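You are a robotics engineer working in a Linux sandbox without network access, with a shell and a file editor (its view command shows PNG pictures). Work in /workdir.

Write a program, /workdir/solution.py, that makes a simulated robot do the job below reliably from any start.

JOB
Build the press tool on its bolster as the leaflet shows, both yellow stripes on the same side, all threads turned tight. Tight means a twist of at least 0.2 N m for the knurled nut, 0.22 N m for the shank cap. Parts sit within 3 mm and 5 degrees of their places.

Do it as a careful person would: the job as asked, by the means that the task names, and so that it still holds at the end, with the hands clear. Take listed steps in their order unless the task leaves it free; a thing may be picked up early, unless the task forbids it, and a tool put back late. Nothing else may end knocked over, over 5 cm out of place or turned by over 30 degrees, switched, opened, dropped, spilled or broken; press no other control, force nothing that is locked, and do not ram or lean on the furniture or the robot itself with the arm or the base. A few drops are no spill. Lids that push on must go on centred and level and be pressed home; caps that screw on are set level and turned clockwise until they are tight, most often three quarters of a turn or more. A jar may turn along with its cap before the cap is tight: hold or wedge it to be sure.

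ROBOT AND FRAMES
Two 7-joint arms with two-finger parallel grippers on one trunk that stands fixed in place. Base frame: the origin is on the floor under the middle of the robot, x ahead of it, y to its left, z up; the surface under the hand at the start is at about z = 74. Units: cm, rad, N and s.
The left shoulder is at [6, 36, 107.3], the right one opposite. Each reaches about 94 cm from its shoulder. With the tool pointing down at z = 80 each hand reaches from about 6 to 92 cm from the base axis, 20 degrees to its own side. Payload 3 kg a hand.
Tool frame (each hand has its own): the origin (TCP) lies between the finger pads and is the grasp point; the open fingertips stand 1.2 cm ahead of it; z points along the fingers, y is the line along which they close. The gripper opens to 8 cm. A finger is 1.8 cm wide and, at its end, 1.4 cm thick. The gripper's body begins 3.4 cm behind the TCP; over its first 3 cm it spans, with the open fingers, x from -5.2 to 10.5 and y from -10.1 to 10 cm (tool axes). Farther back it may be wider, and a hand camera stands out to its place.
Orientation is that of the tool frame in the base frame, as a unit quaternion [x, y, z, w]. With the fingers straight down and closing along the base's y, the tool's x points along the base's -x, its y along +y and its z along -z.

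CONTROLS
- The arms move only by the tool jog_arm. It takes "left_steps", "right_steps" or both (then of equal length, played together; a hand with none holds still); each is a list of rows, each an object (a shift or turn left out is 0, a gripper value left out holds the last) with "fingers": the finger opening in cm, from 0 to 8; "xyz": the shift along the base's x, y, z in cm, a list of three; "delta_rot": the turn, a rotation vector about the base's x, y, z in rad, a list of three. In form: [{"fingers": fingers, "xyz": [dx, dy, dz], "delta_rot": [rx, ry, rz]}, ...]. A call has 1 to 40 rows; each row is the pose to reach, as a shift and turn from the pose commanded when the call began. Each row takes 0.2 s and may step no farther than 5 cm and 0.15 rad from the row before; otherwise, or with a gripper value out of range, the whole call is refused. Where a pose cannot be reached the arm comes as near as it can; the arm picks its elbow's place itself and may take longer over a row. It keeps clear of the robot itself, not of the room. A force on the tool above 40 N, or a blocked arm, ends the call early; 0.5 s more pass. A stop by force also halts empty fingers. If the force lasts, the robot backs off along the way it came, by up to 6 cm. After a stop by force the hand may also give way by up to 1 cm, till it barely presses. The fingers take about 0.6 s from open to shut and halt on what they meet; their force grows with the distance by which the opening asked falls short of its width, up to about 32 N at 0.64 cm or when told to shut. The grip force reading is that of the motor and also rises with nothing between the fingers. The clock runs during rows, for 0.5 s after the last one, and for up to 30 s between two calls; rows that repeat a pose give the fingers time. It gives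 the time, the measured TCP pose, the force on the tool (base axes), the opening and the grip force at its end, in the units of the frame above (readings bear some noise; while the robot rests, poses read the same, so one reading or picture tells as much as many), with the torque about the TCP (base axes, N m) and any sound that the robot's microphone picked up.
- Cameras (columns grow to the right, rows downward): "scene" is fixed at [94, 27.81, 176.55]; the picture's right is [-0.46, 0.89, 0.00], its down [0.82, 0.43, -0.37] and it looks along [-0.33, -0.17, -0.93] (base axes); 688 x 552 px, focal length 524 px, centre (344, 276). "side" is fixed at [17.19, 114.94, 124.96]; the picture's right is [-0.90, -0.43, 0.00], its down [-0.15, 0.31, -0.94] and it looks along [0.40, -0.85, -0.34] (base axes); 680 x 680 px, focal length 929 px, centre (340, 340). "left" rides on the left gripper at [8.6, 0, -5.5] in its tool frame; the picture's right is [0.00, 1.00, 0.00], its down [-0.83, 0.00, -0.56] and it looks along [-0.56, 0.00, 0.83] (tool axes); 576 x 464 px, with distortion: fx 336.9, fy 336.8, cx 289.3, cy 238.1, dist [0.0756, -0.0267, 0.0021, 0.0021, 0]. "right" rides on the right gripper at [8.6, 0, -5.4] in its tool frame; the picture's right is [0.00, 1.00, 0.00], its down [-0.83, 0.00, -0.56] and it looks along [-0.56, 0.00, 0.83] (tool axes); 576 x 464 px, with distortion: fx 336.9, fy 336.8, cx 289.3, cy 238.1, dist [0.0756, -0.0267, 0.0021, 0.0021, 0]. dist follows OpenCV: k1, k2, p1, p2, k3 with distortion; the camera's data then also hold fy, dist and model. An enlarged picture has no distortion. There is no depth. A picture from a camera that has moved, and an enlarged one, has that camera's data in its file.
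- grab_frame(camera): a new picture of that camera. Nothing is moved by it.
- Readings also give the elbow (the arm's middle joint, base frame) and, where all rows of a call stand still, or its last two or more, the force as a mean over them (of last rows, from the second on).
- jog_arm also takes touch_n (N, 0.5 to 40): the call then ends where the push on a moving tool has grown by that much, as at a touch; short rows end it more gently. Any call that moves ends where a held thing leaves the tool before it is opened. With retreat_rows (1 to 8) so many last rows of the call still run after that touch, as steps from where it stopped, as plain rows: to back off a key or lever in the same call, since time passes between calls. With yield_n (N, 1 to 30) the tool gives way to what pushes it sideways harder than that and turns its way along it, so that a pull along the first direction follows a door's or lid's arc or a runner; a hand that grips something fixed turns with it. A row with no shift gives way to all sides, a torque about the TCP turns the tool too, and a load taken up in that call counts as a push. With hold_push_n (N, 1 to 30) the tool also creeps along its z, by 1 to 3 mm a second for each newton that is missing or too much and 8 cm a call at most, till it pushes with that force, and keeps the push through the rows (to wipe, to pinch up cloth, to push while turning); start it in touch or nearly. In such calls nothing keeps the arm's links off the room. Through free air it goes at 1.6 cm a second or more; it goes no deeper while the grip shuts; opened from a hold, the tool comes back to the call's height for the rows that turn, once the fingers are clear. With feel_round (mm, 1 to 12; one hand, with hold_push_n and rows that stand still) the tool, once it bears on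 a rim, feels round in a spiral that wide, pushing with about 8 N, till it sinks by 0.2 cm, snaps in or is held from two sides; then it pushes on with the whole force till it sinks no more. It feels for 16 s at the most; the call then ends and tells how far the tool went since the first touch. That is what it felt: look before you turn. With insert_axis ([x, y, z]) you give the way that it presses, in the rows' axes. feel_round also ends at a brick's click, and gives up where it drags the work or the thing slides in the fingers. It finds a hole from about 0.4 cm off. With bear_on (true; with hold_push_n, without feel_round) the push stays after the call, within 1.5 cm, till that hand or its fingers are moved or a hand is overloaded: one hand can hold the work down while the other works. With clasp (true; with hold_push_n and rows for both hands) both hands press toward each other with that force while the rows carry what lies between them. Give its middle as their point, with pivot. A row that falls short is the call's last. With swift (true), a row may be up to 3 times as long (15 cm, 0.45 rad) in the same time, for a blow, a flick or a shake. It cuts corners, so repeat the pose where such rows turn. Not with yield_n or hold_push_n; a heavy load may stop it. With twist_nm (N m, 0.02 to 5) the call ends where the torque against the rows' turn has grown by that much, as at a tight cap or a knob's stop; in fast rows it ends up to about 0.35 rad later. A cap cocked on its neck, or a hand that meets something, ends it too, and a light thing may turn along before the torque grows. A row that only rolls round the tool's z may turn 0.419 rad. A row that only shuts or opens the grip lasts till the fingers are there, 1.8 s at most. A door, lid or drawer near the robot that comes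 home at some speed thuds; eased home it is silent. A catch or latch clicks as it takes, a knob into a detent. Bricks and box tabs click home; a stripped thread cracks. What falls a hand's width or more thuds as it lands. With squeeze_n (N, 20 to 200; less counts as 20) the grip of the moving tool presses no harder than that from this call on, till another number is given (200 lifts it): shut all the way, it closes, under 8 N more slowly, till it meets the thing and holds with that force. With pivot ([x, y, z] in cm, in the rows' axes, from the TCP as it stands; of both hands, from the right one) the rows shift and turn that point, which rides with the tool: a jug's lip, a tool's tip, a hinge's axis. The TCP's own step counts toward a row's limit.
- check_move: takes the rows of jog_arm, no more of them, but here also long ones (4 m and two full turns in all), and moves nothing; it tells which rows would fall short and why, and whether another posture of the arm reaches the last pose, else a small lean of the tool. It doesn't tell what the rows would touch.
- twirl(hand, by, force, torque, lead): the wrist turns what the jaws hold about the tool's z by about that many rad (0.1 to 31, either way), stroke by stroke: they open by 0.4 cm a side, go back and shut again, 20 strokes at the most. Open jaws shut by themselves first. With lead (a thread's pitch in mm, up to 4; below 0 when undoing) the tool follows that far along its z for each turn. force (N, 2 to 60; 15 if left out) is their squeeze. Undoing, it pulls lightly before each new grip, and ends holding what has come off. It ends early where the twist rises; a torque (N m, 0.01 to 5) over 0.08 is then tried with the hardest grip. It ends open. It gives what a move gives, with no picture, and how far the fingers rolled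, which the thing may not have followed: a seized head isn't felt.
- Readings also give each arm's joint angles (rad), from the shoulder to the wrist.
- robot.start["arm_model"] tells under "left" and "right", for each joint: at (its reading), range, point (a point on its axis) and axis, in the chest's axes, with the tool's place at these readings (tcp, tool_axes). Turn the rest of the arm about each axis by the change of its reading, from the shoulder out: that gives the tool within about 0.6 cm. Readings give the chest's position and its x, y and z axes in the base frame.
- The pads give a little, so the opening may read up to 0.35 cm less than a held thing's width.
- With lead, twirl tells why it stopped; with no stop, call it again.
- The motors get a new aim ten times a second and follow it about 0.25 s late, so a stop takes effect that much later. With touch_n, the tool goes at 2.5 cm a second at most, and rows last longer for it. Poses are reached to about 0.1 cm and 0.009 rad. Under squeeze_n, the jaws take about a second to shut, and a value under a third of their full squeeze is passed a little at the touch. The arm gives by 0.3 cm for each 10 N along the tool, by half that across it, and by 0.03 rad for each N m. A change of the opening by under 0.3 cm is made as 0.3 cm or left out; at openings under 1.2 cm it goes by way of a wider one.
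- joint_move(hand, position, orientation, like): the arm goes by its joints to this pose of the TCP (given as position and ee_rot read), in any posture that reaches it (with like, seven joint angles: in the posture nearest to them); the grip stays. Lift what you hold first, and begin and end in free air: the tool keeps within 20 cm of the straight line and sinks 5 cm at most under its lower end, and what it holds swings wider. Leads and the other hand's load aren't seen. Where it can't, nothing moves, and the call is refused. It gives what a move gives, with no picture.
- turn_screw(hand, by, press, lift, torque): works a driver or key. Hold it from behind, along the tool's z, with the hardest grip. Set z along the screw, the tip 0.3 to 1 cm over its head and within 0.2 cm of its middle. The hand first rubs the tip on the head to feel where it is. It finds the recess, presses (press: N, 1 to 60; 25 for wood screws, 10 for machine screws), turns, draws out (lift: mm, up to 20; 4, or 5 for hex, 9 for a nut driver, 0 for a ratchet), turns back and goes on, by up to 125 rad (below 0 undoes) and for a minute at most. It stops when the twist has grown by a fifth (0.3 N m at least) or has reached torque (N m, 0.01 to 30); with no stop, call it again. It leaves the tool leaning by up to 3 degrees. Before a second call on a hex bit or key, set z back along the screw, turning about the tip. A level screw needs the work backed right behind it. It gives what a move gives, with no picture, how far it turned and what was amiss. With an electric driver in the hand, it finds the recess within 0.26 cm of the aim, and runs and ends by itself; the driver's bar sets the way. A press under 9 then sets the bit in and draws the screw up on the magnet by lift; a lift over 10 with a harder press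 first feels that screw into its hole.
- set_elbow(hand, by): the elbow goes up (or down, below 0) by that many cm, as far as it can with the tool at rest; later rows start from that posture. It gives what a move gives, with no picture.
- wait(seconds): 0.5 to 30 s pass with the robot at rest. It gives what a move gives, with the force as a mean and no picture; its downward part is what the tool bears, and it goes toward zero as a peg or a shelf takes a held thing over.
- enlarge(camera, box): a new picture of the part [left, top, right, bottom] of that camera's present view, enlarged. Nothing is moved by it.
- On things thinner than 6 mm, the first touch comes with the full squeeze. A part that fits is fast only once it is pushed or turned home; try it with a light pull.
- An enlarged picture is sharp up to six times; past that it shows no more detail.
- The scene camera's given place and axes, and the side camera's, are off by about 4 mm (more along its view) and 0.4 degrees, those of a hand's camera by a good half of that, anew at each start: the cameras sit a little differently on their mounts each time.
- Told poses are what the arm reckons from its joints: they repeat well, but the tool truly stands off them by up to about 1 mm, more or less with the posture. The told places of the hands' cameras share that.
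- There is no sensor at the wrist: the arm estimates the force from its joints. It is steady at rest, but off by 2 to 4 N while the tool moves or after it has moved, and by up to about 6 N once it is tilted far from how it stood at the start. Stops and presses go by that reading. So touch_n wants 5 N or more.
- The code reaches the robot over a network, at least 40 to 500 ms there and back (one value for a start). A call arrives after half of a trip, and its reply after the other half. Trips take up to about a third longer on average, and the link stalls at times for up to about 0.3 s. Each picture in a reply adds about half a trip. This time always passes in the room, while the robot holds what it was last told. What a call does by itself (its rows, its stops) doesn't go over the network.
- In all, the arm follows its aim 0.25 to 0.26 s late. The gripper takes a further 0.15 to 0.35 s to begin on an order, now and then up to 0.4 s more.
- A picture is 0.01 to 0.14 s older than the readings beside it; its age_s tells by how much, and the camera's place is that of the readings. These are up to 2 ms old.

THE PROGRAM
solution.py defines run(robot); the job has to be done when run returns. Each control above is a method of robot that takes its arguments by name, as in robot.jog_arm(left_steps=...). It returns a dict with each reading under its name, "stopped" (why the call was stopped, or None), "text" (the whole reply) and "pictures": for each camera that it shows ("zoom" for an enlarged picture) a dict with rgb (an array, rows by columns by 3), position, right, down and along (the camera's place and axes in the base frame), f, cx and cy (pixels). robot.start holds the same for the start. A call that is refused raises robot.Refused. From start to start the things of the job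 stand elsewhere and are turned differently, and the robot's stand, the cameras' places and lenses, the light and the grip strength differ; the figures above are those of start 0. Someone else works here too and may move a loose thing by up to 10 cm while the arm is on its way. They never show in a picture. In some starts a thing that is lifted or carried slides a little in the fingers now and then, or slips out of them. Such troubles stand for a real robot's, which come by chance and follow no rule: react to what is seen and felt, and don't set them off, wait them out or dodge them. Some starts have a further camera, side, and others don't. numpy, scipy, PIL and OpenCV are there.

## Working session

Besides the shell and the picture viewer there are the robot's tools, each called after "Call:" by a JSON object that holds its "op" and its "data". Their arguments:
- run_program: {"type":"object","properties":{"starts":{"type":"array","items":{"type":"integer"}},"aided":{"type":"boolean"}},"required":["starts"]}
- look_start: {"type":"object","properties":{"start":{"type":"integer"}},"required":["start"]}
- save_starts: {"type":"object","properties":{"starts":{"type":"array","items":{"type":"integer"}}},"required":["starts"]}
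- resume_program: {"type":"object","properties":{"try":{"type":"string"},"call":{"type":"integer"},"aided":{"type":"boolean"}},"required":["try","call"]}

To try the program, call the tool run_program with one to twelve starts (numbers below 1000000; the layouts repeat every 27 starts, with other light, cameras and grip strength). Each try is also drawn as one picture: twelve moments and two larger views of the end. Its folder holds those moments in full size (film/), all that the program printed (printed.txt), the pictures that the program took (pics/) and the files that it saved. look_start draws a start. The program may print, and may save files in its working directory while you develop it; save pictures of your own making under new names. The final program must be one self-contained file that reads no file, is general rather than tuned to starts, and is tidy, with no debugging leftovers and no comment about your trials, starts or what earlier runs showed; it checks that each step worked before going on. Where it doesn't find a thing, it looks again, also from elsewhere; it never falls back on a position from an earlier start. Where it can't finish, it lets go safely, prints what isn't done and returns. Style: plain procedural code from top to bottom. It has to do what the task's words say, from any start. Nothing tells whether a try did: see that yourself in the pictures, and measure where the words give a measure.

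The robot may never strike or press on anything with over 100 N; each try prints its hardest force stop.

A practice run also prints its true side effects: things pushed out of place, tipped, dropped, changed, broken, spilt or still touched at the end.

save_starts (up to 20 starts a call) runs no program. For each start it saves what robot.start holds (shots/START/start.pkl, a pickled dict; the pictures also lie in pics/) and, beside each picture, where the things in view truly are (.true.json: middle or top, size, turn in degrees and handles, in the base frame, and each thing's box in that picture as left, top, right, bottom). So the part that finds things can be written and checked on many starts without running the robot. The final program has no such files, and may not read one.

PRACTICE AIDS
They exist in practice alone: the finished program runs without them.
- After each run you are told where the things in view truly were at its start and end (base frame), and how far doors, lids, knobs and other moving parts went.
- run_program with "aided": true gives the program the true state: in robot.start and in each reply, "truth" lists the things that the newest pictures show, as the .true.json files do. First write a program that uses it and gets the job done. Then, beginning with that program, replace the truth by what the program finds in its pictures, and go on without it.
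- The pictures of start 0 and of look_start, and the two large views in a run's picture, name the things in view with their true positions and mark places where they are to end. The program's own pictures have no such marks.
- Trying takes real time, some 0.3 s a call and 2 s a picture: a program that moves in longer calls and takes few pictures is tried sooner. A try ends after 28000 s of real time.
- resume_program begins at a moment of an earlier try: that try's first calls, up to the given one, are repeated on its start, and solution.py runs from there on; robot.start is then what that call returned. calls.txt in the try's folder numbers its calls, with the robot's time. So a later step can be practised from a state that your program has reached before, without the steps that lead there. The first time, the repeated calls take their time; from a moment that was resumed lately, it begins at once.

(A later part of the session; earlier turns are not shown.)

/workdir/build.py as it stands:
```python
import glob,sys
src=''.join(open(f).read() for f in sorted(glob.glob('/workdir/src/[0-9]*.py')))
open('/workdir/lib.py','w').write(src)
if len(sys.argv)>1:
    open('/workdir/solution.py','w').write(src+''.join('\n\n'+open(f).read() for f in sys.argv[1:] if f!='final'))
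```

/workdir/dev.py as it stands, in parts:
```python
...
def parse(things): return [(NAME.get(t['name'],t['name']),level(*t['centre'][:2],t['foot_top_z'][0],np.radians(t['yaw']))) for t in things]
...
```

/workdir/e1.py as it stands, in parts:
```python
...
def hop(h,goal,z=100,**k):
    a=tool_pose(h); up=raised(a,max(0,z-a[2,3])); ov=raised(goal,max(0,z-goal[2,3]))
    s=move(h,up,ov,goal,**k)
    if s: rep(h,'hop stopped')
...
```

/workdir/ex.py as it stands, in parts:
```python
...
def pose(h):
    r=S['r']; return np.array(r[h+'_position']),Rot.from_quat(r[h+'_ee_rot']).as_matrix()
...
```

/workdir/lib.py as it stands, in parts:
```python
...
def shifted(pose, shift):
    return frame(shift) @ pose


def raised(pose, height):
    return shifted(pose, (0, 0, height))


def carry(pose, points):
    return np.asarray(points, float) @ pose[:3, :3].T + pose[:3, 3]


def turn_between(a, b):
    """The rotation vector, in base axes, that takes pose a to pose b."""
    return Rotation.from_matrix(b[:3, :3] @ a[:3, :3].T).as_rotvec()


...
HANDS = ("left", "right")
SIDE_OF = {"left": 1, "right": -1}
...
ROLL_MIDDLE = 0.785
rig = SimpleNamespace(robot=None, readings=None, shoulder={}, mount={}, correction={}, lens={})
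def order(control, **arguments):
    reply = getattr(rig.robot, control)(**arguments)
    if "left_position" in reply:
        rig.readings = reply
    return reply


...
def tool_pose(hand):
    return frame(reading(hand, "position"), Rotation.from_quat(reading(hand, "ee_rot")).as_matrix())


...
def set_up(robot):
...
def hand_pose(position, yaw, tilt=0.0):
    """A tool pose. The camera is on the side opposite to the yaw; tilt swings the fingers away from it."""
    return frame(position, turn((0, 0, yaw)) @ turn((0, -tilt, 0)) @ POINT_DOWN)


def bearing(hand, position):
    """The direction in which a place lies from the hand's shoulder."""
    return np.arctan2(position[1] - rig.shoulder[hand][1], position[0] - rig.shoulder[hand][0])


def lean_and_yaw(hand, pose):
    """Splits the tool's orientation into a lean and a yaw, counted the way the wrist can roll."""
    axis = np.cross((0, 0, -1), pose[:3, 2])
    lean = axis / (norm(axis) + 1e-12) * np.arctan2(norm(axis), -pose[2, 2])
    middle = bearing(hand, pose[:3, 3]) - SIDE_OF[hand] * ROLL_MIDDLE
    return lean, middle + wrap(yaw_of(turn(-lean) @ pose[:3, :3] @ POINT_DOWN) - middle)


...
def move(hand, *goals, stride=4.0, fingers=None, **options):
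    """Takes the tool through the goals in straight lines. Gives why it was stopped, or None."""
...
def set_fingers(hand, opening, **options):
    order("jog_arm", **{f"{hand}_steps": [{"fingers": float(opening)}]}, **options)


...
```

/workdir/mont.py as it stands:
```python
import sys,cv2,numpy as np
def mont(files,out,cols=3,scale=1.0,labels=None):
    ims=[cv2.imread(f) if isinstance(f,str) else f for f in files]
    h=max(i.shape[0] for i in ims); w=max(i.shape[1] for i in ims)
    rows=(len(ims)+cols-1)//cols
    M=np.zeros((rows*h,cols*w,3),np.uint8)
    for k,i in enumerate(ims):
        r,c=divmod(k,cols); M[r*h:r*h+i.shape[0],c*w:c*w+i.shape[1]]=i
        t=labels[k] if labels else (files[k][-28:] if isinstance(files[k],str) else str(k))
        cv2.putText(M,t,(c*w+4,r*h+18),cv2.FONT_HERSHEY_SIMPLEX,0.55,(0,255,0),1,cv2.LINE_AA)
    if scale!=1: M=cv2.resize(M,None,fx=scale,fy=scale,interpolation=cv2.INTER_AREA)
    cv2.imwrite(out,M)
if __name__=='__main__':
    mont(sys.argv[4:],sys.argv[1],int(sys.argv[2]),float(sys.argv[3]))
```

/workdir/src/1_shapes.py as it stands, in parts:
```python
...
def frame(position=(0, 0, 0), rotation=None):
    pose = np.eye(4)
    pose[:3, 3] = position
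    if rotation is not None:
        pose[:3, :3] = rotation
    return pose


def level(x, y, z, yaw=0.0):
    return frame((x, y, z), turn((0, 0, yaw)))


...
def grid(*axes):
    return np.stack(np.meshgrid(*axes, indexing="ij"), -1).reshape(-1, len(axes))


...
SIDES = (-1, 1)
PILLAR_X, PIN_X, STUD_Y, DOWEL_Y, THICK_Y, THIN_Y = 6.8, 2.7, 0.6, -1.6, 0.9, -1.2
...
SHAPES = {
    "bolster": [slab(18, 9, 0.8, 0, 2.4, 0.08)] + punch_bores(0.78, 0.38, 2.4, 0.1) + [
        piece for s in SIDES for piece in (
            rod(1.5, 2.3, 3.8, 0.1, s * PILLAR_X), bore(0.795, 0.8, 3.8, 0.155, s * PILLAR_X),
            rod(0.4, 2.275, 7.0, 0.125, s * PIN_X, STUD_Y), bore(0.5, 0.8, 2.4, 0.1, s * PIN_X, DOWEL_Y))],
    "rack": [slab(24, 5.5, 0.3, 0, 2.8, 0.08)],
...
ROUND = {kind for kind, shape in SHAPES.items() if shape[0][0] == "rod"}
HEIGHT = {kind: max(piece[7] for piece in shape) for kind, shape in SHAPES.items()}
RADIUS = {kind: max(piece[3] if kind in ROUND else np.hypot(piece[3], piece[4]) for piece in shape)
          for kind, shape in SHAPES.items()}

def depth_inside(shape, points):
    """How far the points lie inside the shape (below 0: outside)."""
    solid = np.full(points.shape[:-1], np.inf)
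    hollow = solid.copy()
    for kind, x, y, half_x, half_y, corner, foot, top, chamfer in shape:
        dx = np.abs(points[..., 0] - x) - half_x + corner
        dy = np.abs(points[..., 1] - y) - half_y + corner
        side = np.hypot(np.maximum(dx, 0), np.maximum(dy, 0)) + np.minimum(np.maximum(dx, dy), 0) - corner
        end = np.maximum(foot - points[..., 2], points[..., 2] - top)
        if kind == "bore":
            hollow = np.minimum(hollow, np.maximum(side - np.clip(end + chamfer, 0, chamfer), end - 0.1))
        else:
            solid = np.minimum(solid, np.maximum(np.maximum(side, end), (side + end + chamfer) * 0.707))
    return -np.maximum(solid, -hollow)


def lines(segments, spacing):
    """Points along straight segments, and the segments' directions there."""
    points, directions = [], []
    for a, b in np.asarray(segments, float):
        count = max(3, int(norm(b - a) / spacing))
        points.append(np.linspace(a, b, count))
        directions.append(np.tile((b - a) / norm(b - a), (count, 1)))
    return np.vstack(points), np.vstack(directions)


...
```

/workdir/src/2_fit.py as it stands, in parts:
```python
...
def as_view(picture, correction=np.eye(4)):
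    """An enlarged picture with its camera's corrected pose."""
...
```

Call:
{"op": "run_program", "data": {"starts": [5], "aided": true}}

```text
start 5: the program ran to its end; ended at 110 s after 78 calls; force stops 0; side effects: none; picture: runs/011_start5/film.png
truly, at the start (base frame, cm): die set bolster middle [68.8, 6.5, 77.5], turned -89.0 degrees; guide pillar middle [79.1, 38.8, 80.5], turned -88.0 degrees; dowel pin middle [79.5, 30.0, 77.1], turned -88.0 degrees; strip guide middle [58.3, 20.9, 74.4], turned 89.0 degrees; urethane spring middle [57.2, -29.8, 76.5], turned 68.0 degrees; guide pillar middle [79.3, 34.3, 80.5], turned -88.0 degrees; dowel pin middle [79.6, 26.4, 77.1], turned -88.0 degrees; strip guide middle [67.1, 50.6, 74.4], turned 121.0 degrees; urethane spring middle [70.6, -8.2, 76.5], turned -172.0 degrees; die plate middle [54.0, 34.1, 74.7], turned 107.0 degrees; stripper plate middle [52.6, -9.2, 74.5], turned -141.0 degrees; punch plate middle [80.0, -15.0, 75.4], turned -85.0 degrees; small die button middle [72.0, 35.7, 74.7], turned -137.0 degrees; thin punch middle [79.8, 22.8, 78.7], turned -88.0 degrees; large die button middle [72.1, 43.5, 74.7], turned 94.0 degrees; thick punch middle [79.9, 18.8, 78.7], turned -88.0 degrees
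truly, at the end (base frame, cm): die set bolster middle [68.8, 6.5, 77.5], turned -89.0 degrees; guide pillar middle [68.6, 13.3, 80.5], turned -86.0 degrees; dowel pin middle [79.4, 30.0, 77.1], turned -88.0 degrees; strip guide middle [58.3, 20.9, 74.4], turned 89.0 degrees; urethane spring middle [57.2, -29.8, 76.5], turned 68.0 degrees; guide pillar middle [79.3, 34.3, 80.5], turned -88.0 degrees; dowel pin middle [67.3, 3.8, 77.1], turned -158.0 degrees; strip guide middle [67.1, 50.6, 74.4], turned 121.0 degrees; urethane spring middle [70.6, -8.2, 76.5], turned -172.0 degrees; die plate middle [54.0, 34.1, 74.7], turned 107.0 degrees; stripper plate middle [52.6, -9.2, 74.5], turned -141.0 degrees; punch plate middle [80.0, -15.0, 75.4], turned -85.0 degrees; small die button middle [72.0, 35.7, 74.7], turned -137.0 degrees; thin punch middle [79.8, 22.8, 78.7], turned -88.0 degrees; large die button middle [72.1, 43.5, 74.7], turned 94.0 degrees; thick punch middle [79.9, 18.8, 78.7], turned -88.0 degrees
[67.33, 3.72, 78.76] F [-5.22, 3.17, 16.55] None 
   z [67.33, 3.73, 78.71] F [-3.44, 2.25, 17.55] None 
   z [67.34, 3.73, 78.71] F [-5.61, 3.1, 21.41] None 
   z [67.34, 3.73, 78.71] F [-6.55, 3.56, 23.38] None 
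   z [67.34, 3.73, 78.71] F [-8.35, 4.56, 27.15] None 
   z [67.35, 3.72, 78.7] F [-9.28, 5.11, 29.18] None 
   z [67.37, 3.72, 78.7] F [-10.85, 6.04, 32.68] None 
   z [67.39, 3.72, 78.67] F [-12.36, 6.57, 34.66] None 
inhand dowel [ 0.022  0.013 -0.068 -0.723  0.735  0.007] q 0.49
locate dowel [ 67.344   3.743  74.926   0.223   0.203 -88.568] d [ 0.041 -0.014  0.107  0.21   0.238  0.   ] q 0.68
locate pillar [ 79.131  38.777  74.845  -0.011  -0.041 -88.   ] d [ 0.031 -0.023  0.045 -0.011 -0.041  0.   ] q 0.95
descend pick t 71.2 p [79.11, 38.8, 84.96] F [1.5, -0.2, 2.6] T [0.26, 0.07, 0.15] w 3.0 0.0 stop None | 
   short by [-0.017  0.017  0.115]
gripped t 75.3 p [79.26, 38.78, 84.74] F [0.4, 0.4, 1.0] T [0.17, 0.04, 0.14] w 1.58 31.4 stop None | 
lifted t 77.0 p [79.04, 38.83, 87.87] F [-0.2, 0.6, -2.9] T [0.17, -0.02, -0.02] w 1.58 31.8 stop None | 
inhand pillar [-0.052  0.     0.056  0.062 -0.109  0.   ] q 0.95
above t 85.0 p [68.67, 13.32, 88.47] F [-0.6, 0.4, -0.9] T [0.12, -0.08, 0.03] w 1.58 32.0 stop None | 
descend insert t 87.7 p [68.73, 13.29, 84.72] F [-0.1, 1.2, 0.4] T [0.17, 0.02, 0.11] w 1.58 32.0 stop stopped in row 9 (left hand): the force on the tool changed by as much as was asked; the commanded pose now lies on the row's line, as far along as the tool got | stopped in row 9 (left hand): the force on the tool changed by as much as was asked; the commanded pose now lies on the row's line, as far along as the tool got
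   short by [ 0.07  -0.006  0.503]
   z [68.73, 13.29, 84.72] F [-0.12, 1.54, 2.94] None 
   z [68.74, 13.28, 84.72] F [-1.01, 1.9, 6.8] None 
   z [68.73, 13.3, 84.72] F [-0.9, 1.2, 10.41] None 
   z [68.75, 13.28, 84.72] F [-1.71, 2.22, 15.87] None 
   z [68.74, 13.27, 84.72] F [-1.19, 2.58, 17.49] None 
   z [68.79, 13.24, 84.73] F [-3.57, 2.86, 22.93] None 
   z [68.81, 13.22, 84.73] F [-4.43, 3.55, 25.16] None 
   z [68.82, 13.22, 84.73] F [-4.3, 2.97, 28.25] None 
   z [68.84, 13.22, 84.72] F [-6.07, 3.67, 31.74] None 
   z [68.93, 13.25, 84.38] F [-4.43, 4.09, 30.1] None 
   z [68.93, 13.24, 84.37] F [-6.12, 5.4, 34.17] None 
inhand pillar [ 0.062  0.002  0.008 -0.294 -0.006  0.006] q 0.56
locate pillar [ 68.621  13.316  74.812  -0.011  -0.034 -88.568] d [-0.044  0.022 -0.005 -0.024  0.001  0.   ] q 0.87
```

```bash
cd /workdir && cut -c1-200 runs/011_start5/printed.txt | head -70
```

```text
descend pick t 13.0 p [79.64, 26.4, 78.72] F [-0.5, 0.5, 1.7] T [-0.02, -0.16, 0.15] w 2.38 0.0 stop None | 
   short by [0.    0.006 0.   ]
gripped t 14.3 p [79.64, 26.41, 78.73] F [-0.7, 0.0, 1.7] T [0.01, -0.21, 0.15] w 0.99 32.2 stop None | 
lifted t 16.0 p [79.68, 26.31, 81.63] F [-0.7, -1.3, -0.7] T [0.18, -0.31, 0.04] w 0.99 32.0 stop None | 
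above t 24.4 p [67.3, 3.79, 80.93] F [-0.7, -0.8, -0.2] T [0.11, -0.23, -0.16] w 0.99 32.3 stop None | 
descend insert t 25.8 p [67.26, 3.77, 79.95] F [-1.1, 0.8, 2.6] T [0.01, -0.33, 0.05] w 0.99 31.9 stop stopped in row 4 (left hand): the force on the tool changed by as much as was asked; the commande
   short by [-0.041  0.012  1.831]
   z [67.26, 3.77, 79.95] F [-1.64, 1.18, 4.95] None 
   z [67.3, 3.76, 79.88] F [-2.0, 1.81, 7.67] None 
   z [67.28, 3.74, 79.78] F [-1.72, 1.87, 7.72] None 
   z [67.29, 3.73, 79.75] F [-3.39, 2.24, 11.48] None 
   z [67.29, 3.73, 79.74] F [-4.16, 2.69, 13.42] None 
   z [67.31, 3.71, 79.61] F [-4.21, 2.04, 13.85] None 
   z [67.32, 3.72, 79.42] F [-3.96, 2.16, 13.7] None 
   z [67.33, 3.72, 79.39] F [-4.6, 2.54, 14.92] None 
   z [67.32, 3.72, 79.25] F [-5.23, 3.17, 16.42] None 
   z [67.33, 3.72, 79.11] F [-4.8, 3.23, 16.39] None 
   z [67.33, 3.72, 79.0] F [-4.82, 3.15, 16.21] None 
   z [67.34, 3.71, 78.88] F [-3.0, 1.87, 15.79] None 
   z [67.33, 3.72, 78.76] F [-5.22, 3.17, 16.55] None 
   z [67.33, 3.73, 78.71] F [-3.44, 2.25, 17.55] None 
   z [67.34, 3.73, 78.71] F [-5.61, 3.1, 21.41] None 
   z [67.34, 3.73, 78.71] F [-6.55, 3.56, 23.38] None 
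   z [67.34, 3.73, 78.71] F [-8.35, 4.56, 27.15] None 
   z [67.35, 3.72, 78.7] F [-9.28, 5.11, 29.18] None 
   z [67.37, 3.72, 78.7] F [-10.85, 6.04, 32.68] None 
   z [67.39, 3.72, 78.67] F [-12.36, 6.57, 34.66] None 
inhand dowel [ 0.022  0.013 -0.068 -0.723  0.735  0.007] q 0.49
locate dowel [ 67.344   3.743  74.926   0.223   0.203 -88.568] d [ 0.041 -0.014  0.107  0.21   0.238  0.   ] q 0.68
locate pillar [ 79.131  38.777  74.845  -0.011  -0.041 -88.   ] d [ 0.031 -0.023  0.045 -0.011 -0.041  0.   ] q 0.95
descend pick t 71.2 p [79.11, 38.8, 84.96] F [1.5, -0.2, 2.6] T [0.26, 0.07, 0.15] w 3.0 0.0 stop None | 
   short by [-0.017  0.017  0.115]
gripped t 75.3 p [79.26, 38.78, 84.74] F [0.4, 0.4, 1.0] T [0.17, 0.04, 0.14] w 1.58 31.4 stop None | 
lifted t 77.0 p [79.04, 38.83, 87.87] F [-0.2, 0.6, -2.9] T [0.17, -0.02, -0.02] w 1.58 31.8 stop None | 
inhand pillar [-0.052  0.     0.056  0.062 -0.109  0.   ] q 0.95
above t 85.0 p [68.67, 13.32, 88.47] F [-0.6, 0.4, -0.9] T [0.12, -0.08, 0.03] w 1.58 32.0 stop None | 
descend insert t 87.7 p [68.73, 13.29, 84.72] F [-0.1, 1.2, 0.4] T [0.17, 0.02, 0.11] w 1.58 32.0 stop stopped in row 9 (left hand): the force on the tool changed by as much as was asked; the commande
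   short by [ 0.07  -0.006  0.503]
   z [68.73, 13.29, 84.72] F [-0.12, 1.54, 2.94] None 
   z [68.74, 13.28, 84.72] F [-1.01, 1.9, 6.8] None 
   z [68.73, 13.3, 84.72] F [-0.9, 1.2, 10.41] None 
   z [68.75, 13.28, 84.72] F [-1.71, 2.22, 15.87] None 
   z [68.74, 13.27, 84.72] F [-1.19, 2.58, 17.49] None 
   z [68.79, 13.24, 84.73] F [-3.57, 2.86, 22.93] None 
   z [68.81, 13.22, 84.73] F [-4.43, 3.55, 25.16] None 
   z [68.82, 13.22, 84.73] F [-4.3, 2.97, 28.25] None 
   z [68.84, 13.22, 84.72] F [-6.07, 3.67, 31.74] None 
   z [68.93, 13.25, 84.38] F [-4.43, 4.09, 30.1] None 
   z [68.93, 13.24, 84.37] F [-6.12, 5.4, 34.17] None 
inhand pillar [ 0.062  0.002  0.008 -0.294 -0.006  0.006] q 0.56
locate pillar [ 68.621  13.316  74.812  -0.011  -0.034 -88.568] d [-0.044  0.022 -0.005 -0.024  0.001  0.   ] q 0.87
```

```bash
cd /workdir
cat > solution.py <<'E'
import sys; sys.path.insert(0,'/workdir')
from e1 import *
def run(robot):
    global rig
    st=pickle.load(open('/workdir/shots/5/start.pkl','rb'))
    class R: start=st
    set_up(R); rig.robot=robot; order('wait',seconds=.5); h='left'
    rng=np.random.default_rng(0)
    move(h,raised(tool_pose(h),8))
    for i in range(6):
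        g=hand_pose((rng.uniform(58,80),rng.uniform(0,35),92),rng.uniform(-1.5,1))
        move(h,raised(g,6),g); E=[]
        for k in range(4):
            E.append((tool_pose(h)[:3,3]-g[:3,3]).round(2).tolist()+[round(1e3*norm(turn_between(g,tool_pose(h))))])
            if k==0: order('wait',seconds=1)
            else: move(h,g)
        move(h,raised(g,-2),stride=.3); E.append((tool_pose(h)[:3,3]-g[:3,3]+[0,0,2]).round(2).tolist())
        print(E)
    P=np.array([68.65,13.3,86.2])
    set_fingers(h,1.5)
    def probe(x,y,yaw):
        T=hand_pose((0,0,0),yaw); T=shifted(T,P-carry(T,(x,y,-2.8)))
        hop(h,T,z=0); s=move(h,raised(T,-5.4),stride=.5,touch_n=5)
        c=carry(inv(tool_pose(h)),P); print('(%.1f,%.1f) %.2f%s'%(c[0],c[1],c[2],'' if s else ' free'),end='; '); move(h,T)
    move(h,raised(tool_pose(h),6)); move(h,hand_pose((68,20,98),-np.pi/2))
    for x,y in [(-1.5,5),(-2,5),(-2.5,5),(-3,5),(-2.5,3),(-3,3),(-3.5,2.6),(-3.5,2.2),(-3.5,-2.6),(-3.5,-2.2),(-2,9),(-2.5,9),(-2,-9),(-2.5,-9),(-5.7,0)]: probe(x,y,-np.pi/2)
    move(h,raised(tool_pose(h),8)); move(h,hand_pose((68,20,98),np.pi/2-.4))
    for x,y in [(2.5,0),(3.2,0),(4,0),(5,0),(6,0),(7,0),(8,0),(9,0),(10,0),(11,0),(9,1.6),(9,2.2),(5,1.6),(5,2.2),(3.5,2.2),(3.5,2.6),(2.5,5),(3,5)]: probe(x,y,np.pi/2-.4)
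E
```

```text
(no output)
```

Call:
{"op": "resume_program", "data": {"try": "011_start5", "call": 78, "aided": true}}

```text
start 5: the program ran to its end; ended at 348 s after 142 calls; force stops 1, the hardest at 40 N; side effects: none; picture: runs/012_start5/film.png
truly, at the start (base frame, cm): die set bolster middle [68.8, 6.5, 77.5], turned -89.0 degrees; guide pillar middle [79.1, 38.8, 80.5], turned -88.0 degrees; dowel pin middle [79.5, 30.0, 77.1], turned -88.0 degrees; strip guide middle [58.3, 20.9, 74.4], turned 89.0 degrees; urethane spring middle [57.2, -29.8, 76.5], turned 68.0 degrees; guide pillar middle [79.3, 34.3, 80.5], turned -88.0 degrees; dowel pin middle [79.6, 26.4, 77.1], turned -88.0 degrees; strip guide middle [67.1, 50.6, 74.4], turned 121.0 degrees; urethane spring middle [70.6, -8.2, 76.5], turned -172.0 degrees; die plate middle [54.0, 34.1, 74.7], turned 107.0 degrees; stripper plate middle [52.6, -9.2, 74.5], turned -141.0 degrees; punch plate middle [80.0, -15.0, 75.4], turned -85.0 degrees; small die button middle [72.0, 35.7, 74.7], turned -137.0 degrees; thin punch middle [79.8, 22.8, 78.7], turned -88.0 degrees; large die button middle [72.1, 43.5, 74.7], turned 94.0 degrees; thick punch middle [79.9, 18.8, 78.7], turned -88.0 degrees
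truly, at the end (base frame, cm): die set bolster middle [68.8, 6.5, 77.5], turned -88.0 degrees; guide pillar middle [68.5, 13.3, 80.5], turned -79.0 degrees; dowel pin middle [79.5, 30.0, 77.1], turned -88.0 degrees; strip guide middle [58.3, 20.9, 74.4], turned 89.0 degrees; urethane spring middle [57.2, -29.8, 76.5], turned 68.0 degrees; guide pillar middle [79.3, 34.3, 80.5], turned -88.0 degrees; dowel pin middle [67.3, 3.7, 77.1], turned -157.0 degrees; strip guide middle [67.1, 50.6, 74.4], turned 121.0 degrees; urethane spring middle [70.6, -8.2, 76.5], turned -172.0 degrees; die plate middle [54.0, 34.1, 74.7], turned 107.0 degrees; stripper plate middle [52.6, -9.2, 74.5], turned -141.0 degrees; punch plate middle [80.0, -15.0, 75.4], turned -85.0 degrees; small die button middle [72.0, 35.7, 74.7], turned -137.0 degrees; thin punch middle [79.8, 22.8, 78.7], turned -88.0 degrees; large die button middle [72.1, 43.5, 74.7], turned 94.0 degrees; thick punch middle [79.9, 18.8, 78.7], turned -88.0 degrees
[[-0.04, 0.01, -0.03, 4], [-0.03, -0.01, 0.01, 4], [-0.03, -0.01, 0.01, 4], [0.06, 0.05, -0.01, 6], [-0.0, -0.06, -0.06]]
[[0.03, 0.05, 0.05, 3], [0.04, 0.05, 0.04, 3], [-0.01, 0.02, -0.03, 6], [-0.02, 0.03, -0.04, 3], [0.02, -0.0, -0.07]]
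[[0.0, -0.02, 0.06, 3], [-0.02, -0.02, 0.04, 3], [-0.02, -0.02, 0.04, 3], [-0.02, -0.01, -0.04, 3], [-0.03, -0.01, 0.03]]
[[-0.02, 0.04, 0.03, 6], [-0.03, 0.04, 0.03, 6], [0.03, -0.03, 0.02, 4], [-0.01, 0.04, -0.05, 4], [0.02, -0.0, -0.06]]
[[-0.03, -0.02, 0.1, 8], [-0.03, 0.01, 0.07, 8], [-0.05, 0.0, -0.03, 6], [0.07, 0.03, 0.03, 6], [0.02, -0.03, -0.1]]
[[0.01, 0.03, 0.1, 7], [0.01, -0.02, 0.07, 7], [-0.06, 0.08, -0.02, 10], [-0.0, -0.02, -0.03, 5], [0.06, -0.0, 0.0]]
(-1.5,5.0) -3.39; (-2.0,5.0) -3.42; (-2.5,5.0) -8.19 free; (-2.9,5.0) -8.22 free; (-2.5,3.0) -8.17 free; (-2.9,2.9) -8.24 free; (-3.5,2.6) -8.15 free; (-3.5,2.2) -4.52; (-3.5,-2.6) -7.15; (-3.4,-2.2) -7.11; (-2.0,8.8) -3.46; (-2.6,9.0) -5.94; (-2.1,-9.0) -3.53; (-2.4,-8.9) -8.23 free; (-5.7,-0.1) -4.52; (2.6,-0.1) -8.19 free; (3.2,0.1) -8.25 free; (4.0,-0.0) -8.21 free; (5.0,0.0) -7.81; (6.0,0.0) -7.43; (6.9,-0.0) -7.10; (7.9,0.1) -5.66; (9.0,0.1) -4.96; (10.1,0.0) -4.87; (11.1,-0.0) -6.85; (9.0,1.7) -7.02; (9.0,2.2) -4.32; (5.0,1.6) -8.20 free; (5.0,2.2) -8.11 free; (3.5,2.2) -8.13 free; (3.6,2.5) -8.23 free; (2.5,5.0) -8.11 free; (3.0,5.0) -8.24 free;
```

```bash
cd /workdir
python3 - <<'E'
import pickle,cv2,sys
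sys.path.insert(0,'/workdir')
from mont import mont
S=pickle.load(open('/workdir/runs/008_start1/shots.pkl','rb'))
ims=[S[0]['pic']['rgb'][:,:,::-1],S[1]['pic']['rgb'][:,:,::-1]]
ims=[(255*(i/255.)**.5).astype('uint8') for i in ims]
for f in ('runs/009_start5/inh_d1.png','runs/011_start5/inh_e.png','runs/011_start5/inh_p.png','runs/011_start5/inh_e2.png'): ims.append(cv2.imread('/workdir/'+f))
mont(ims,'/workdir/v/a.png',3,.8)
E
```

```text
(no output)
```

View /workdir/v/a.png

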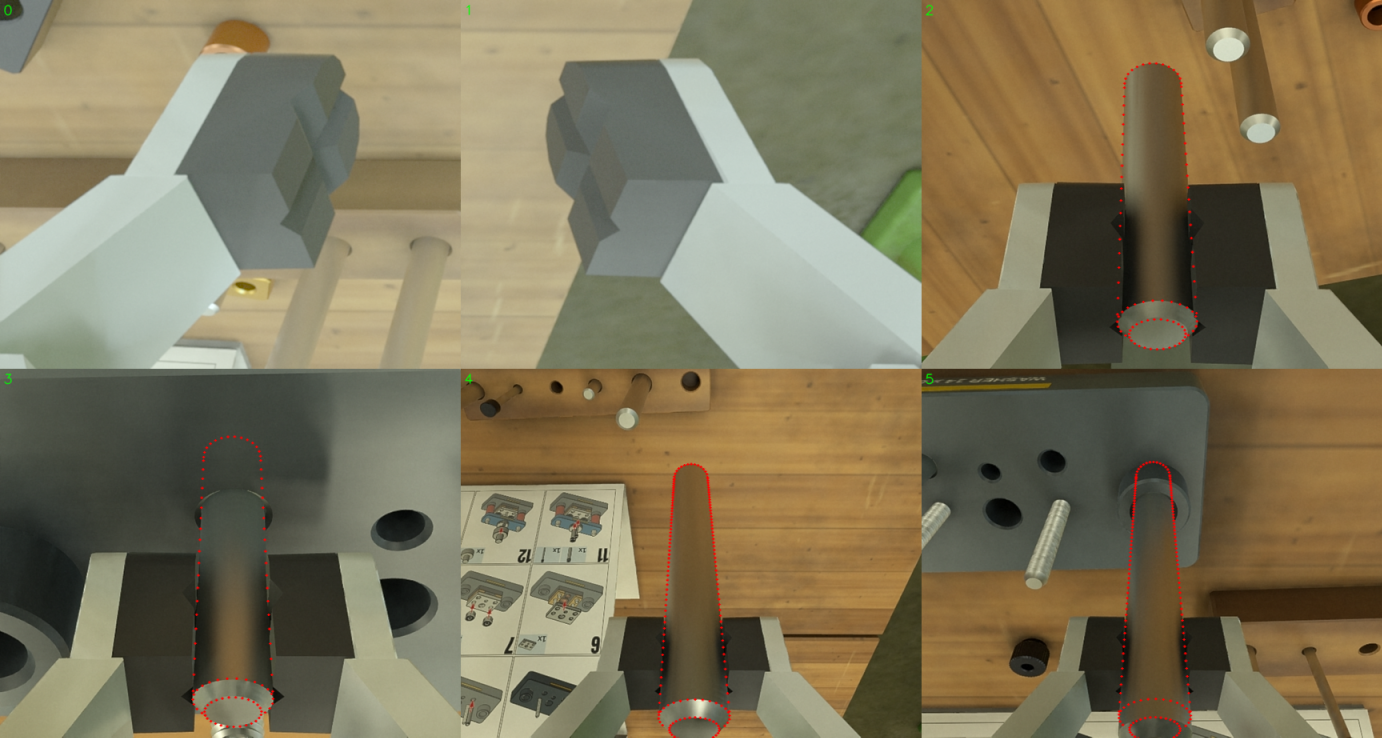

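```bash
cd /workdir && python3 - <<'E'
from dev import *
from mont import mont
d=pickle.load(open('shots/5/start.pkl','rb')); v=as_view(d['pictures']['scene'])
cv2.imwrite('v/a.png',cv2.resize(v.rgb[:,:,::-1],None,fx=1.6,fy=1.6))
d=pickle.load(open('shots/0/start.pkl','rb')); cv2.imwrite('v/b.png',d['pictures']['side']['rgb'][:,:,::-1])
d=pickle.load(open('shots/8/start.pkl','rb')); cv2.imwrite('v/c.png',d['pictures']['side']['rgb'][:,:,::-1])
mont(['v/b.png','v/c.png'],'v/b.png',2,1)
E
```

```text
(no output)
```

View /workdir/v/a.png

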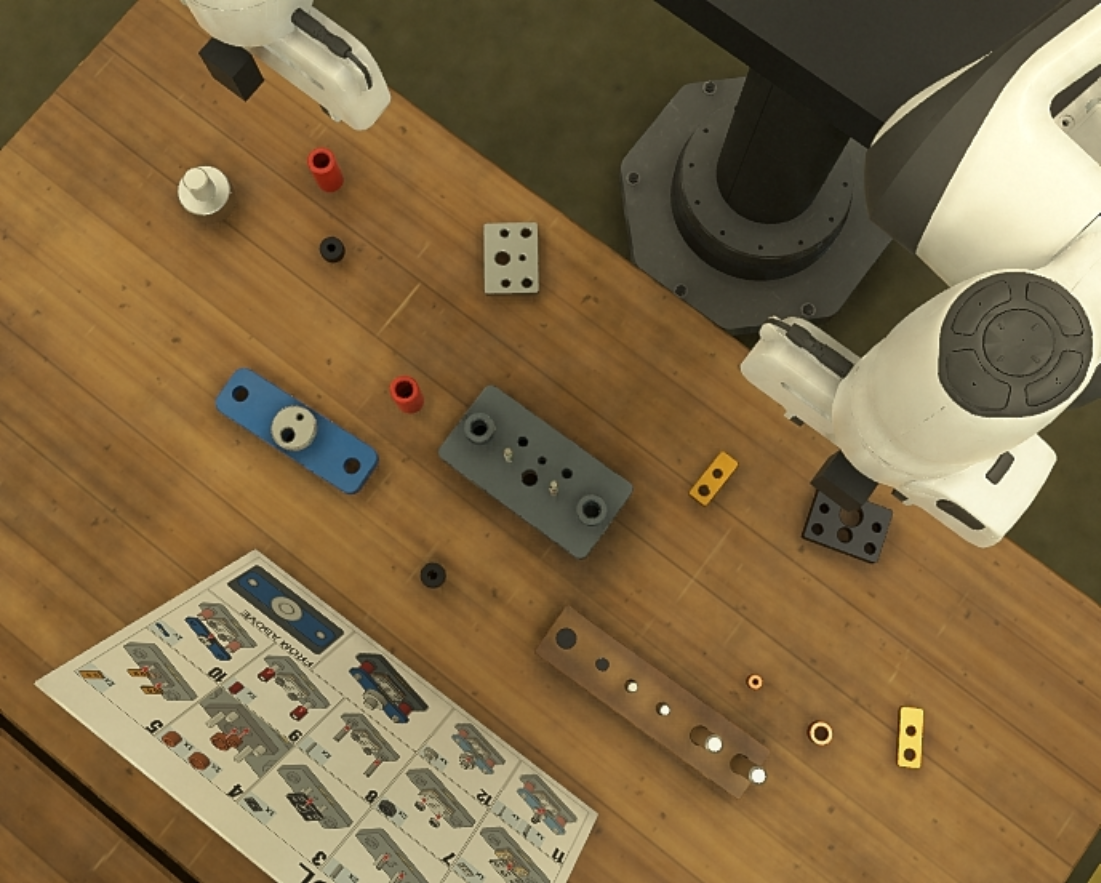

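View /workdir/v/b.png

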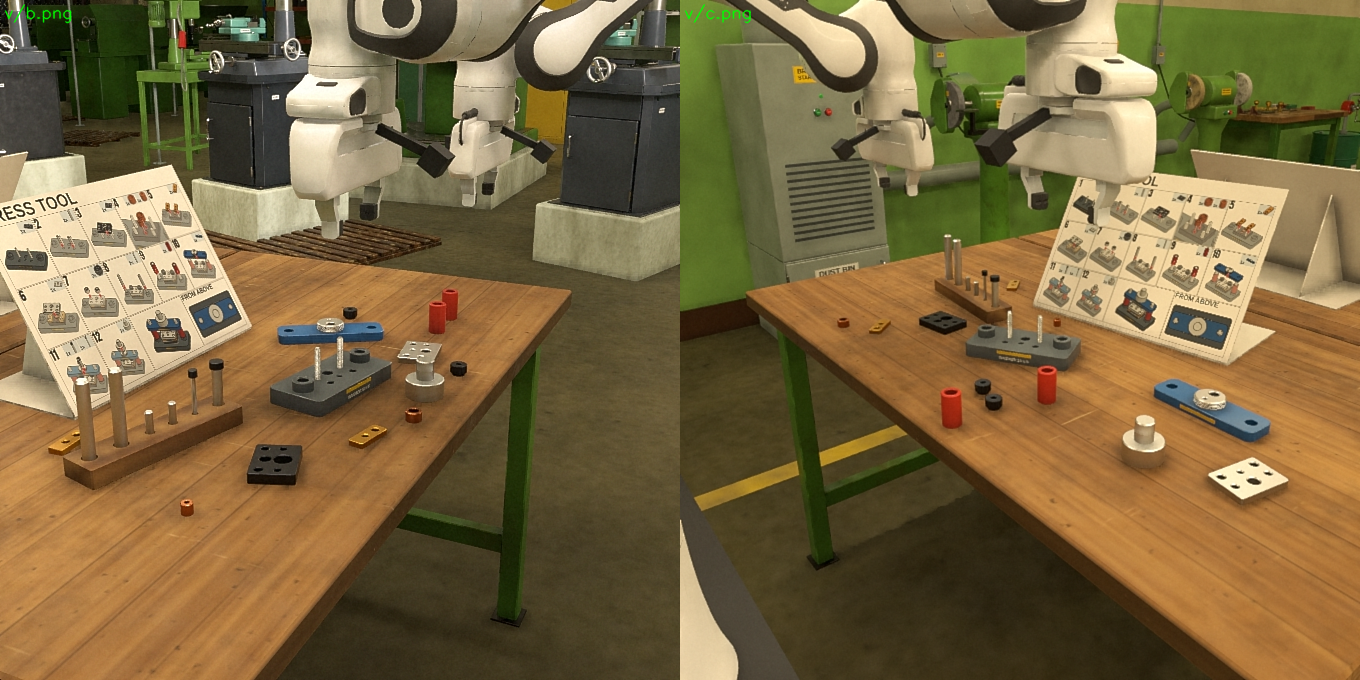

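```bash
cd /workdir && python3 - <<'E'
s=open('src/1_shapes.py').read()
old=s[s.index('def depth_inside'):s.index('def lines')]
new='''def outside_outline(piece, points):
    """How far the points lie outside the piece's outline as seen from above (below 0: inside)."""
    _, x, y, half_x, half_y, corner = piece[:6]
    dx = np.abs(points[..., 0] - x) - half_x + corner
    dy = np.abs(points[..., 1] - y) - half_y + corner
    return np.hypot(np.maximum(dx, 0), np.maximum(dy, 0)) + np.minimum(np.maximum(dx, dy), 0) - corner


def depth_inside(shape, points):
    """How far the points lie inside the shape (below 0: outside)."""
    solid = np.full(points.shape[:-1], np.inf)
    hollow = solid.copy()
    for piece in shape:
        foot, top, chamfer = piece[6:]
        side = outside_outline(piece, points)
        end = np.maximum(foot - points[..., 2], points[..., 2] - top)
        if piece[0] == "bore":
            hollow = np.minimum(hollow, np.maximum(side - np.clip(end + chamfer, 0, chamfer), end - 0.1))
        else:
            solid = np.minimum(solid, np.maximum(np.maximum(side, end), (side + end + chamfer) * 0.707))
    return -np.maximum(solid, -hollow)


'''
open('src/1_shapes.py','w').write(s.replace(old,new))
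E
cat > src/6_plan.py <<'E'


# ---------------------------------------------------------------- planning grips

# For each kind: the TCP's height over the part's foot, and the widths at which the fingers can take it,
# by the turn of the tool against the part.
GRIPS = {
    "dowel": (4.0, {0: 1.0}), "die plate": (1.45, {0: 5.6, np.pi: 5.6}),
    "large button": (1.7, {0: 2.2}), "small button": (1.7, {0: 1.4}),
    "guide": (1.35, {0: 5.6, np.pi: 5.6, np.pi / 2: 2.2, -np.pi / 2: 2.2}),
    "stripper": (1.35, {0: 5.6, np.pi: 5.6}), "nut": (1.45, {0: 2.42}), "pillar": (10.3, {0: 1.6}),
    "spring": (5.3, {0: 2.8}), "punch plate": (1.5, {0: 5.2, np.pi: 5.2}),
    "thick punch": (8.3, {0: 1.9}), "thin punch": (8.3, {0: 1.2}), "cap": (2.5, {0: 5.4}),
}
THREADED = {"nut": 0.2, "cap": 0.22}
TILTS = np.radians([0, 6, -6, 12, -12, 18, -18, 24, -24, 30, -30])
YAWS = np.arange(36) * np.pi / 18
TIP, PAD_HALF = 1.15, 0.88
WRIST_BEHIND, WRIST_ASIDE, ARM_LENGTH = 20.7, 8.8, 71.94
PLAY = 0.6


def box_points(xs, ys, zs):
    """Points on the surface of a box."""
    points = grid(*[np.linspace(low, high, int(np.ceil((high - low) / step)) + 1)
                    for (low, high), step in ((xs, 0.6), (ys, 0.6), (zs, 1.5))])
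    return points[((points == points.min(0)) | (points == points.max(0))).any(1)]


HAND_POINTS = np.vstack([
    box_points((-1.8, 1.8), (-10.1, 10.1), (-8.5, -3.4)), box_points((-2.9, 2.9), (-10.1, 10.1), (-10, -8.5)),
    box_points((-5.2, -1.8), (-1.8, 1.8), (-9, -4.5)), box_points((4.5, 7.3), (-1.0, 1.0), (-8.5, -7.0)),
    box_points((7.3, 10.6), (-1.7, 1.7), (-7.7, -4.5))])
FINGER_POINTS = np.vstack([box_points((-0.9, 0.9), (0, 1.45), (-0.6, TIP)), box_points((-1.05, 1.05), (0.8, 2.7), (-3.4, -1.2))])


def wrist_of(hand, pose):
    """Where the middle of the wrist is when the tool has this pose."""
    hub = carry(pose, (0, 0, -WRIST_BEHIND))
    toward = rig.shoulder[hand] - hub
    toward -= pose[:3, 2] * (toward @ pose[:3, 2])
    return hub + WRIST_ASIDE * toward / norm(toward)


def strain(hand, pose):
    """How near the arm is to its limits in this pose; infinite if it is beyond them."""
    spare = ARM_LENGTH - norm(wrist_of(hand, pose) - rig.shoulder[hand])
    roll = abs(lean_and_yaw(hand, pose)[1] - bearing(hand, pose[:3, 3]) + SIDE_OF[hand] * ROLL_MIDDLE)
    if spare < 0.35 or roll > 2.55:
        return np.inf
    return 0.5 * max(0, 2.5 - spare) ** 2 + 4 * max(0, roll - 1.8) ** 2 + 0.03 * roll


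def room_for(points, radii, things):
    """The least gap between spheres and the table or the things, taken as solid down to the table."""
    gap = (points[:, 2] - radii).min() - bench.height
    for thing in things:
        local = carry(inv(thing.pose), points)
        near = (local[:, 2] - radii < HEIGHT[thing.kind] + 2) & (norm(local[:, :2], axis=1) - radii < RADIUS[thing.kind] + 2)
        for piece in SHAPES[thing.kind] if near.any() else ():
            if piece[0] != "bore":
                side, over = outside_outline(piece, local[near]), local[near, 2] - piece[7]
                distance = np.hypot(np.maximum(side, 0), np.maximum(over, 0)) + np.minimum(np.maximum(side, over), 0)
                gap = min(gap, (distance - radii[near]).min())
    return gap


def clearance(hand, pose, opening, things):
    """The least gap round the hand and the wrist; the fingers may come closer than the rest."""
    fingers = np.vstack([(FINGER_POINTS + (0, opening / 2, 0)) * (1, side, 1) for side in SIDES])
    wrist = wrist_of(hand, pose)
    forearm = (rig.shoulder[hand] - wrist) / norm(rig.shoulder[hand] - wrist)
    links = np.vstack([carry(pose, [(0, 0, -z) for z in (14.5, 18, 22)]), wrist + np.outer([0, 5, 10], forearm)])
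    points = np.vstack([carry(pose, fingers), carry(pose, HAND_POINTS), links])
    radii = np.r_[np.full(len(fingers), -0.2), np.zeros(len(HAND_POINTS)), 5.0, 5.5, 5.5, 6.0, 6.0, 6.0]
    return room_for(points, radii, things)


def cost_of(hand, pose, opening, things):
    cost = strain(hand, pose) + strain(hand, raised(pose, 14)) / 4
    if cost == np.inf:
        return cost
    gap = clearance(hand, pose, opening, things)
    return cost + 2 * max(0, 1.2 - gap) ** 2 if gap > 0.25 else np.inf


def grips_of(kind, tilt):
    """The ways to hold a part with that tilt: the tool's pose in the part's frame, and the width."""
    height, widths = GRIPS[kind]
    if height < 2 or "punch" in kind:
        height += TIP * (np.cos(tilt) - 1) + PAD_HALF * abs(np.sin(tilt))
    return [(hand_pose((0, 0, height), yaw, tilt), width) for yaw, width in widths.items()]


def best_turn(hand, kind, pose, grip, width, things):
    """The cheapest tool pose for a grip on a part, and its cost. A round part may be met from any side."""
    poses = [pose @ level(0, 0, 0, yaw) @ grip for yaw in (YAWS if kind in ROUND else [0])]
    costs = [cost_of(hand, tool, min(8, width + 2 * PLAY), things) for tool in poses]
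    return min(costs), poses[int(np.argmin(costs))]


def plan_carry(kind, start, goal, things, upright=False):
    """The best way for one hand to take a part from the start to the goal, or None."""
    best = None
    for tilt in TILTS[:1] if upright else TILTS:
        for hand in HANDS:
            for grip, width in grips_of(kind, tilt):
                cost = 12 * abs(tilt)
                if best and cost >= best.cost:
                    return best
                take_cost, take = best_turn(hand, kind, start, grip, width, things)
                if take_cost < np.inf:
                    put_cost, put = best_turn(hand, kind, goal, grip, width, things)
                    cost += take_cost + put_cost
                    if cost < (best.cost if best else np.inf):
                        best = SimpleNamespace(hand=hand, width=width, take=take, put=put, goal=goal, tilt=tilt, cost=cost)
    return best
E
cat > src/5_survey.py <<'E'


# ---------------------------------------------------------------- what stands where

bench = SimpleNamespace(height=74.0, things=[])
E
cat >> src/1_shapes.py <<'E'


# The leaflet's steps: each part, and its place in the bolster's frame.
STEPS = (
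    [("dowel", (s * PIN_X, DOWEL_Y, 0.8)) for s in SIDES]
    + [("die plate", (0, 0, 2.4)), ("large button", (0, THICK_Y, 2.4)), ("small button", (0, THIN_Y, 2.4))]
    + [("guide", (s * PIN_X, 0, 3.8)) for s in SIDES] + [("stripper", (0, 0, 4.6))]
    + [("nut", (s * PIN_X, STUD_Y, 5.6)) for s in SIDES]
    + [("pillar", (s * PILLAR_X, 0, 0.8)) for s in SIDES] + [("spring", (s * PILLAR_X, 0, 3.8)) for s in SIDES]
    + [("punch plate", (0, 0, 8.8)), ("thick punch", (0, THICK_Y, 4.6)), ("thin punch", (0, THIN_Y, 4.6))]
    + [("cap", (0, 0, 10.4))])
E
cat >> dev.py <<'E'
import json
def saved_truth(s):
    T={}
    for c in ('scene','left','right','side'):
        f=f'/workdir/shots/{s}/pics/000_{c}.true.json'
        if os.path.exists(f):
            for t in json.load(open(f))['things']: T[t['name'],tuple(t['centre'])]=t
    return parse(T.values())
def fake(s):
    class R: start=pickle.load(open(f'/workdir/shots/{s}/start.pkl','rb'))
    set_up(R); return R
def things_from(W):
    L=[SimpleNamespace(kind=k,pose=T,done=False) for k,T in W]
    p=[T for k,T in W if k=='thick punch'][0]
    L.append(SimpleNamespace(kind='rack',pose=p@level(-10,0,-.8),done=False)); return L
E
python3 build.py; cat > t_plan.py <<'E'
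from dev import *
import time
for s in range(20):
    fake(s); L=things_from(saved_truth(s)); B=[t for t in L if t.kind=='bolster'][0].pose; out=[]; t0=time.time()
    for kind,at in STEPS:
        seat=B@level(*at); c=[t for t in L if t.kind==kind and not t.done]
        if not c:
            L.append(SimpleNamespace(kind=kind,pose=level(62,0,74+30),done=False)); th=L[-1]; rest=L[:-1]
            ok=[h for h in HANDS if best_turn(h,kind,seat,*grips_of(kind,0)[0],rest)[0]<np.inf]
            if not ok: out.append(kind+':UNREACH')
        else:
            plans=[(plan_carry(kind,t.pose,seat,[o for o in L if o is not t]),t) for t in c]
            p,th=min(plans,key=lambda x:x[0].cost if x[0] else 1e9)
            if not p: out.append(kind+':RELAY')
            elif p.tilt or p.cost>3: out.append('%s:%s%d(%.0f)'%(kind,p.hand[0],np.degrees(p.tilt).round(),p.cost))
        th.pose=seat; th.done=True
    print(s,'%.0fs'%(time.time()-t0),', '.join(out))
E
python3 t_plan.py
```

```text
0 6s die plate:RELAY, large button:RELAY, small button:RELAY, guide:RELAY, stripper:RELAY, spring:r6(3), punch plate:RELAY
1 6s die plate:RELAY, large button:RELAY, small button:RELAY, guide:l-18(10), guide:RELAY, pillar:l6(1)
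2 6s large button:RELAY, small button:RELAY, spring:l18(5), thick punch:l6(3)
3 6s dowel:l12(3), dowel:l24(8), die plate:RELAY, large button:RELAY, small button:RELAY, guide:l-24(7), stripper:RELAY, nut:UNREACH, pillar:l30(7), spring:r18(6), punch plate:r12(5), thick punch:l12(4), thin punch:l18(5)
4 8s large button:RELAY, small button:RELAY, pillar:l12(3)
5 6s die plate:RELAY, large button:RELAY, small button:RELAY
6 7s die plate:l0(3), large button:RELAY, small button:RELAY, punch plate:r18(6)
7 5s large button:RELAY, small button:RELAY, stripper:r18(6), spring:l6(3)
8 5s die plate:RELAY, large button:RELAY, small button:RELAY, guide:RELAY, pillar:l12(3)
9 7s large button:RELAY, small button:RELAY, guide:l-12(7), spring:r18(5), punch plate:r6(3)
10 6s die plate:l0(4), large button:RELAY, small button:RELAY, guide:l-12(6), stripper:r0(3), pillar:l6(2), spring:l6(4), punch plate:r6(3)
11 6s dowel:l6(2), dowel:l-12(4), die plate:RELAY, large button:RELAY, small button:RELAY, guide:RELAY, stripper:RELAY, pillar:l12(3), pillar:l12(4), punch plate:r-18(6), thick punch:l12(5), thin punch:l6(4)
12 8s large button:RELAY, small button:RELAY, guide:l0(3), spring:r6(5), punch plate:r0(4)
13 5s die plate:l0(5), large button:RELAY, small button:RELAY, stripper:r-6(3)
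14 7s dowel:l6(2), large button:RELAY, small button:RELAY, stripper:r12(4), spring:r30(8), punch plate:RELAY, thick punch:l6(3), thin punch:l6(3)
15 6s large button:RELAY, small button:RELAY, guide:RELAY, stripper:RELAY, punch plate:RELAY
16 9s dowel:l6(2), large button:RELAY, small button:RELAY, guide:l6(4), guide:l-6(6), nut:UNREACH, pillar:l18(4), spring:l18(6), thick punch:l6(3)
17 7s large button:RELAY, small button:RELAY
18 6s die plate:RELAY, large button:RELAY, small button:RELAY, stripper:l0(5), pillar:l6(1), spring:l30(8), spring:r18(5), punch plate:RELAY, thick punch:l6(3)
19 5s die plate:l0(5), large button:RELAY, small button:RELAY, spring:r6(3), punch plate:r18(6)
```

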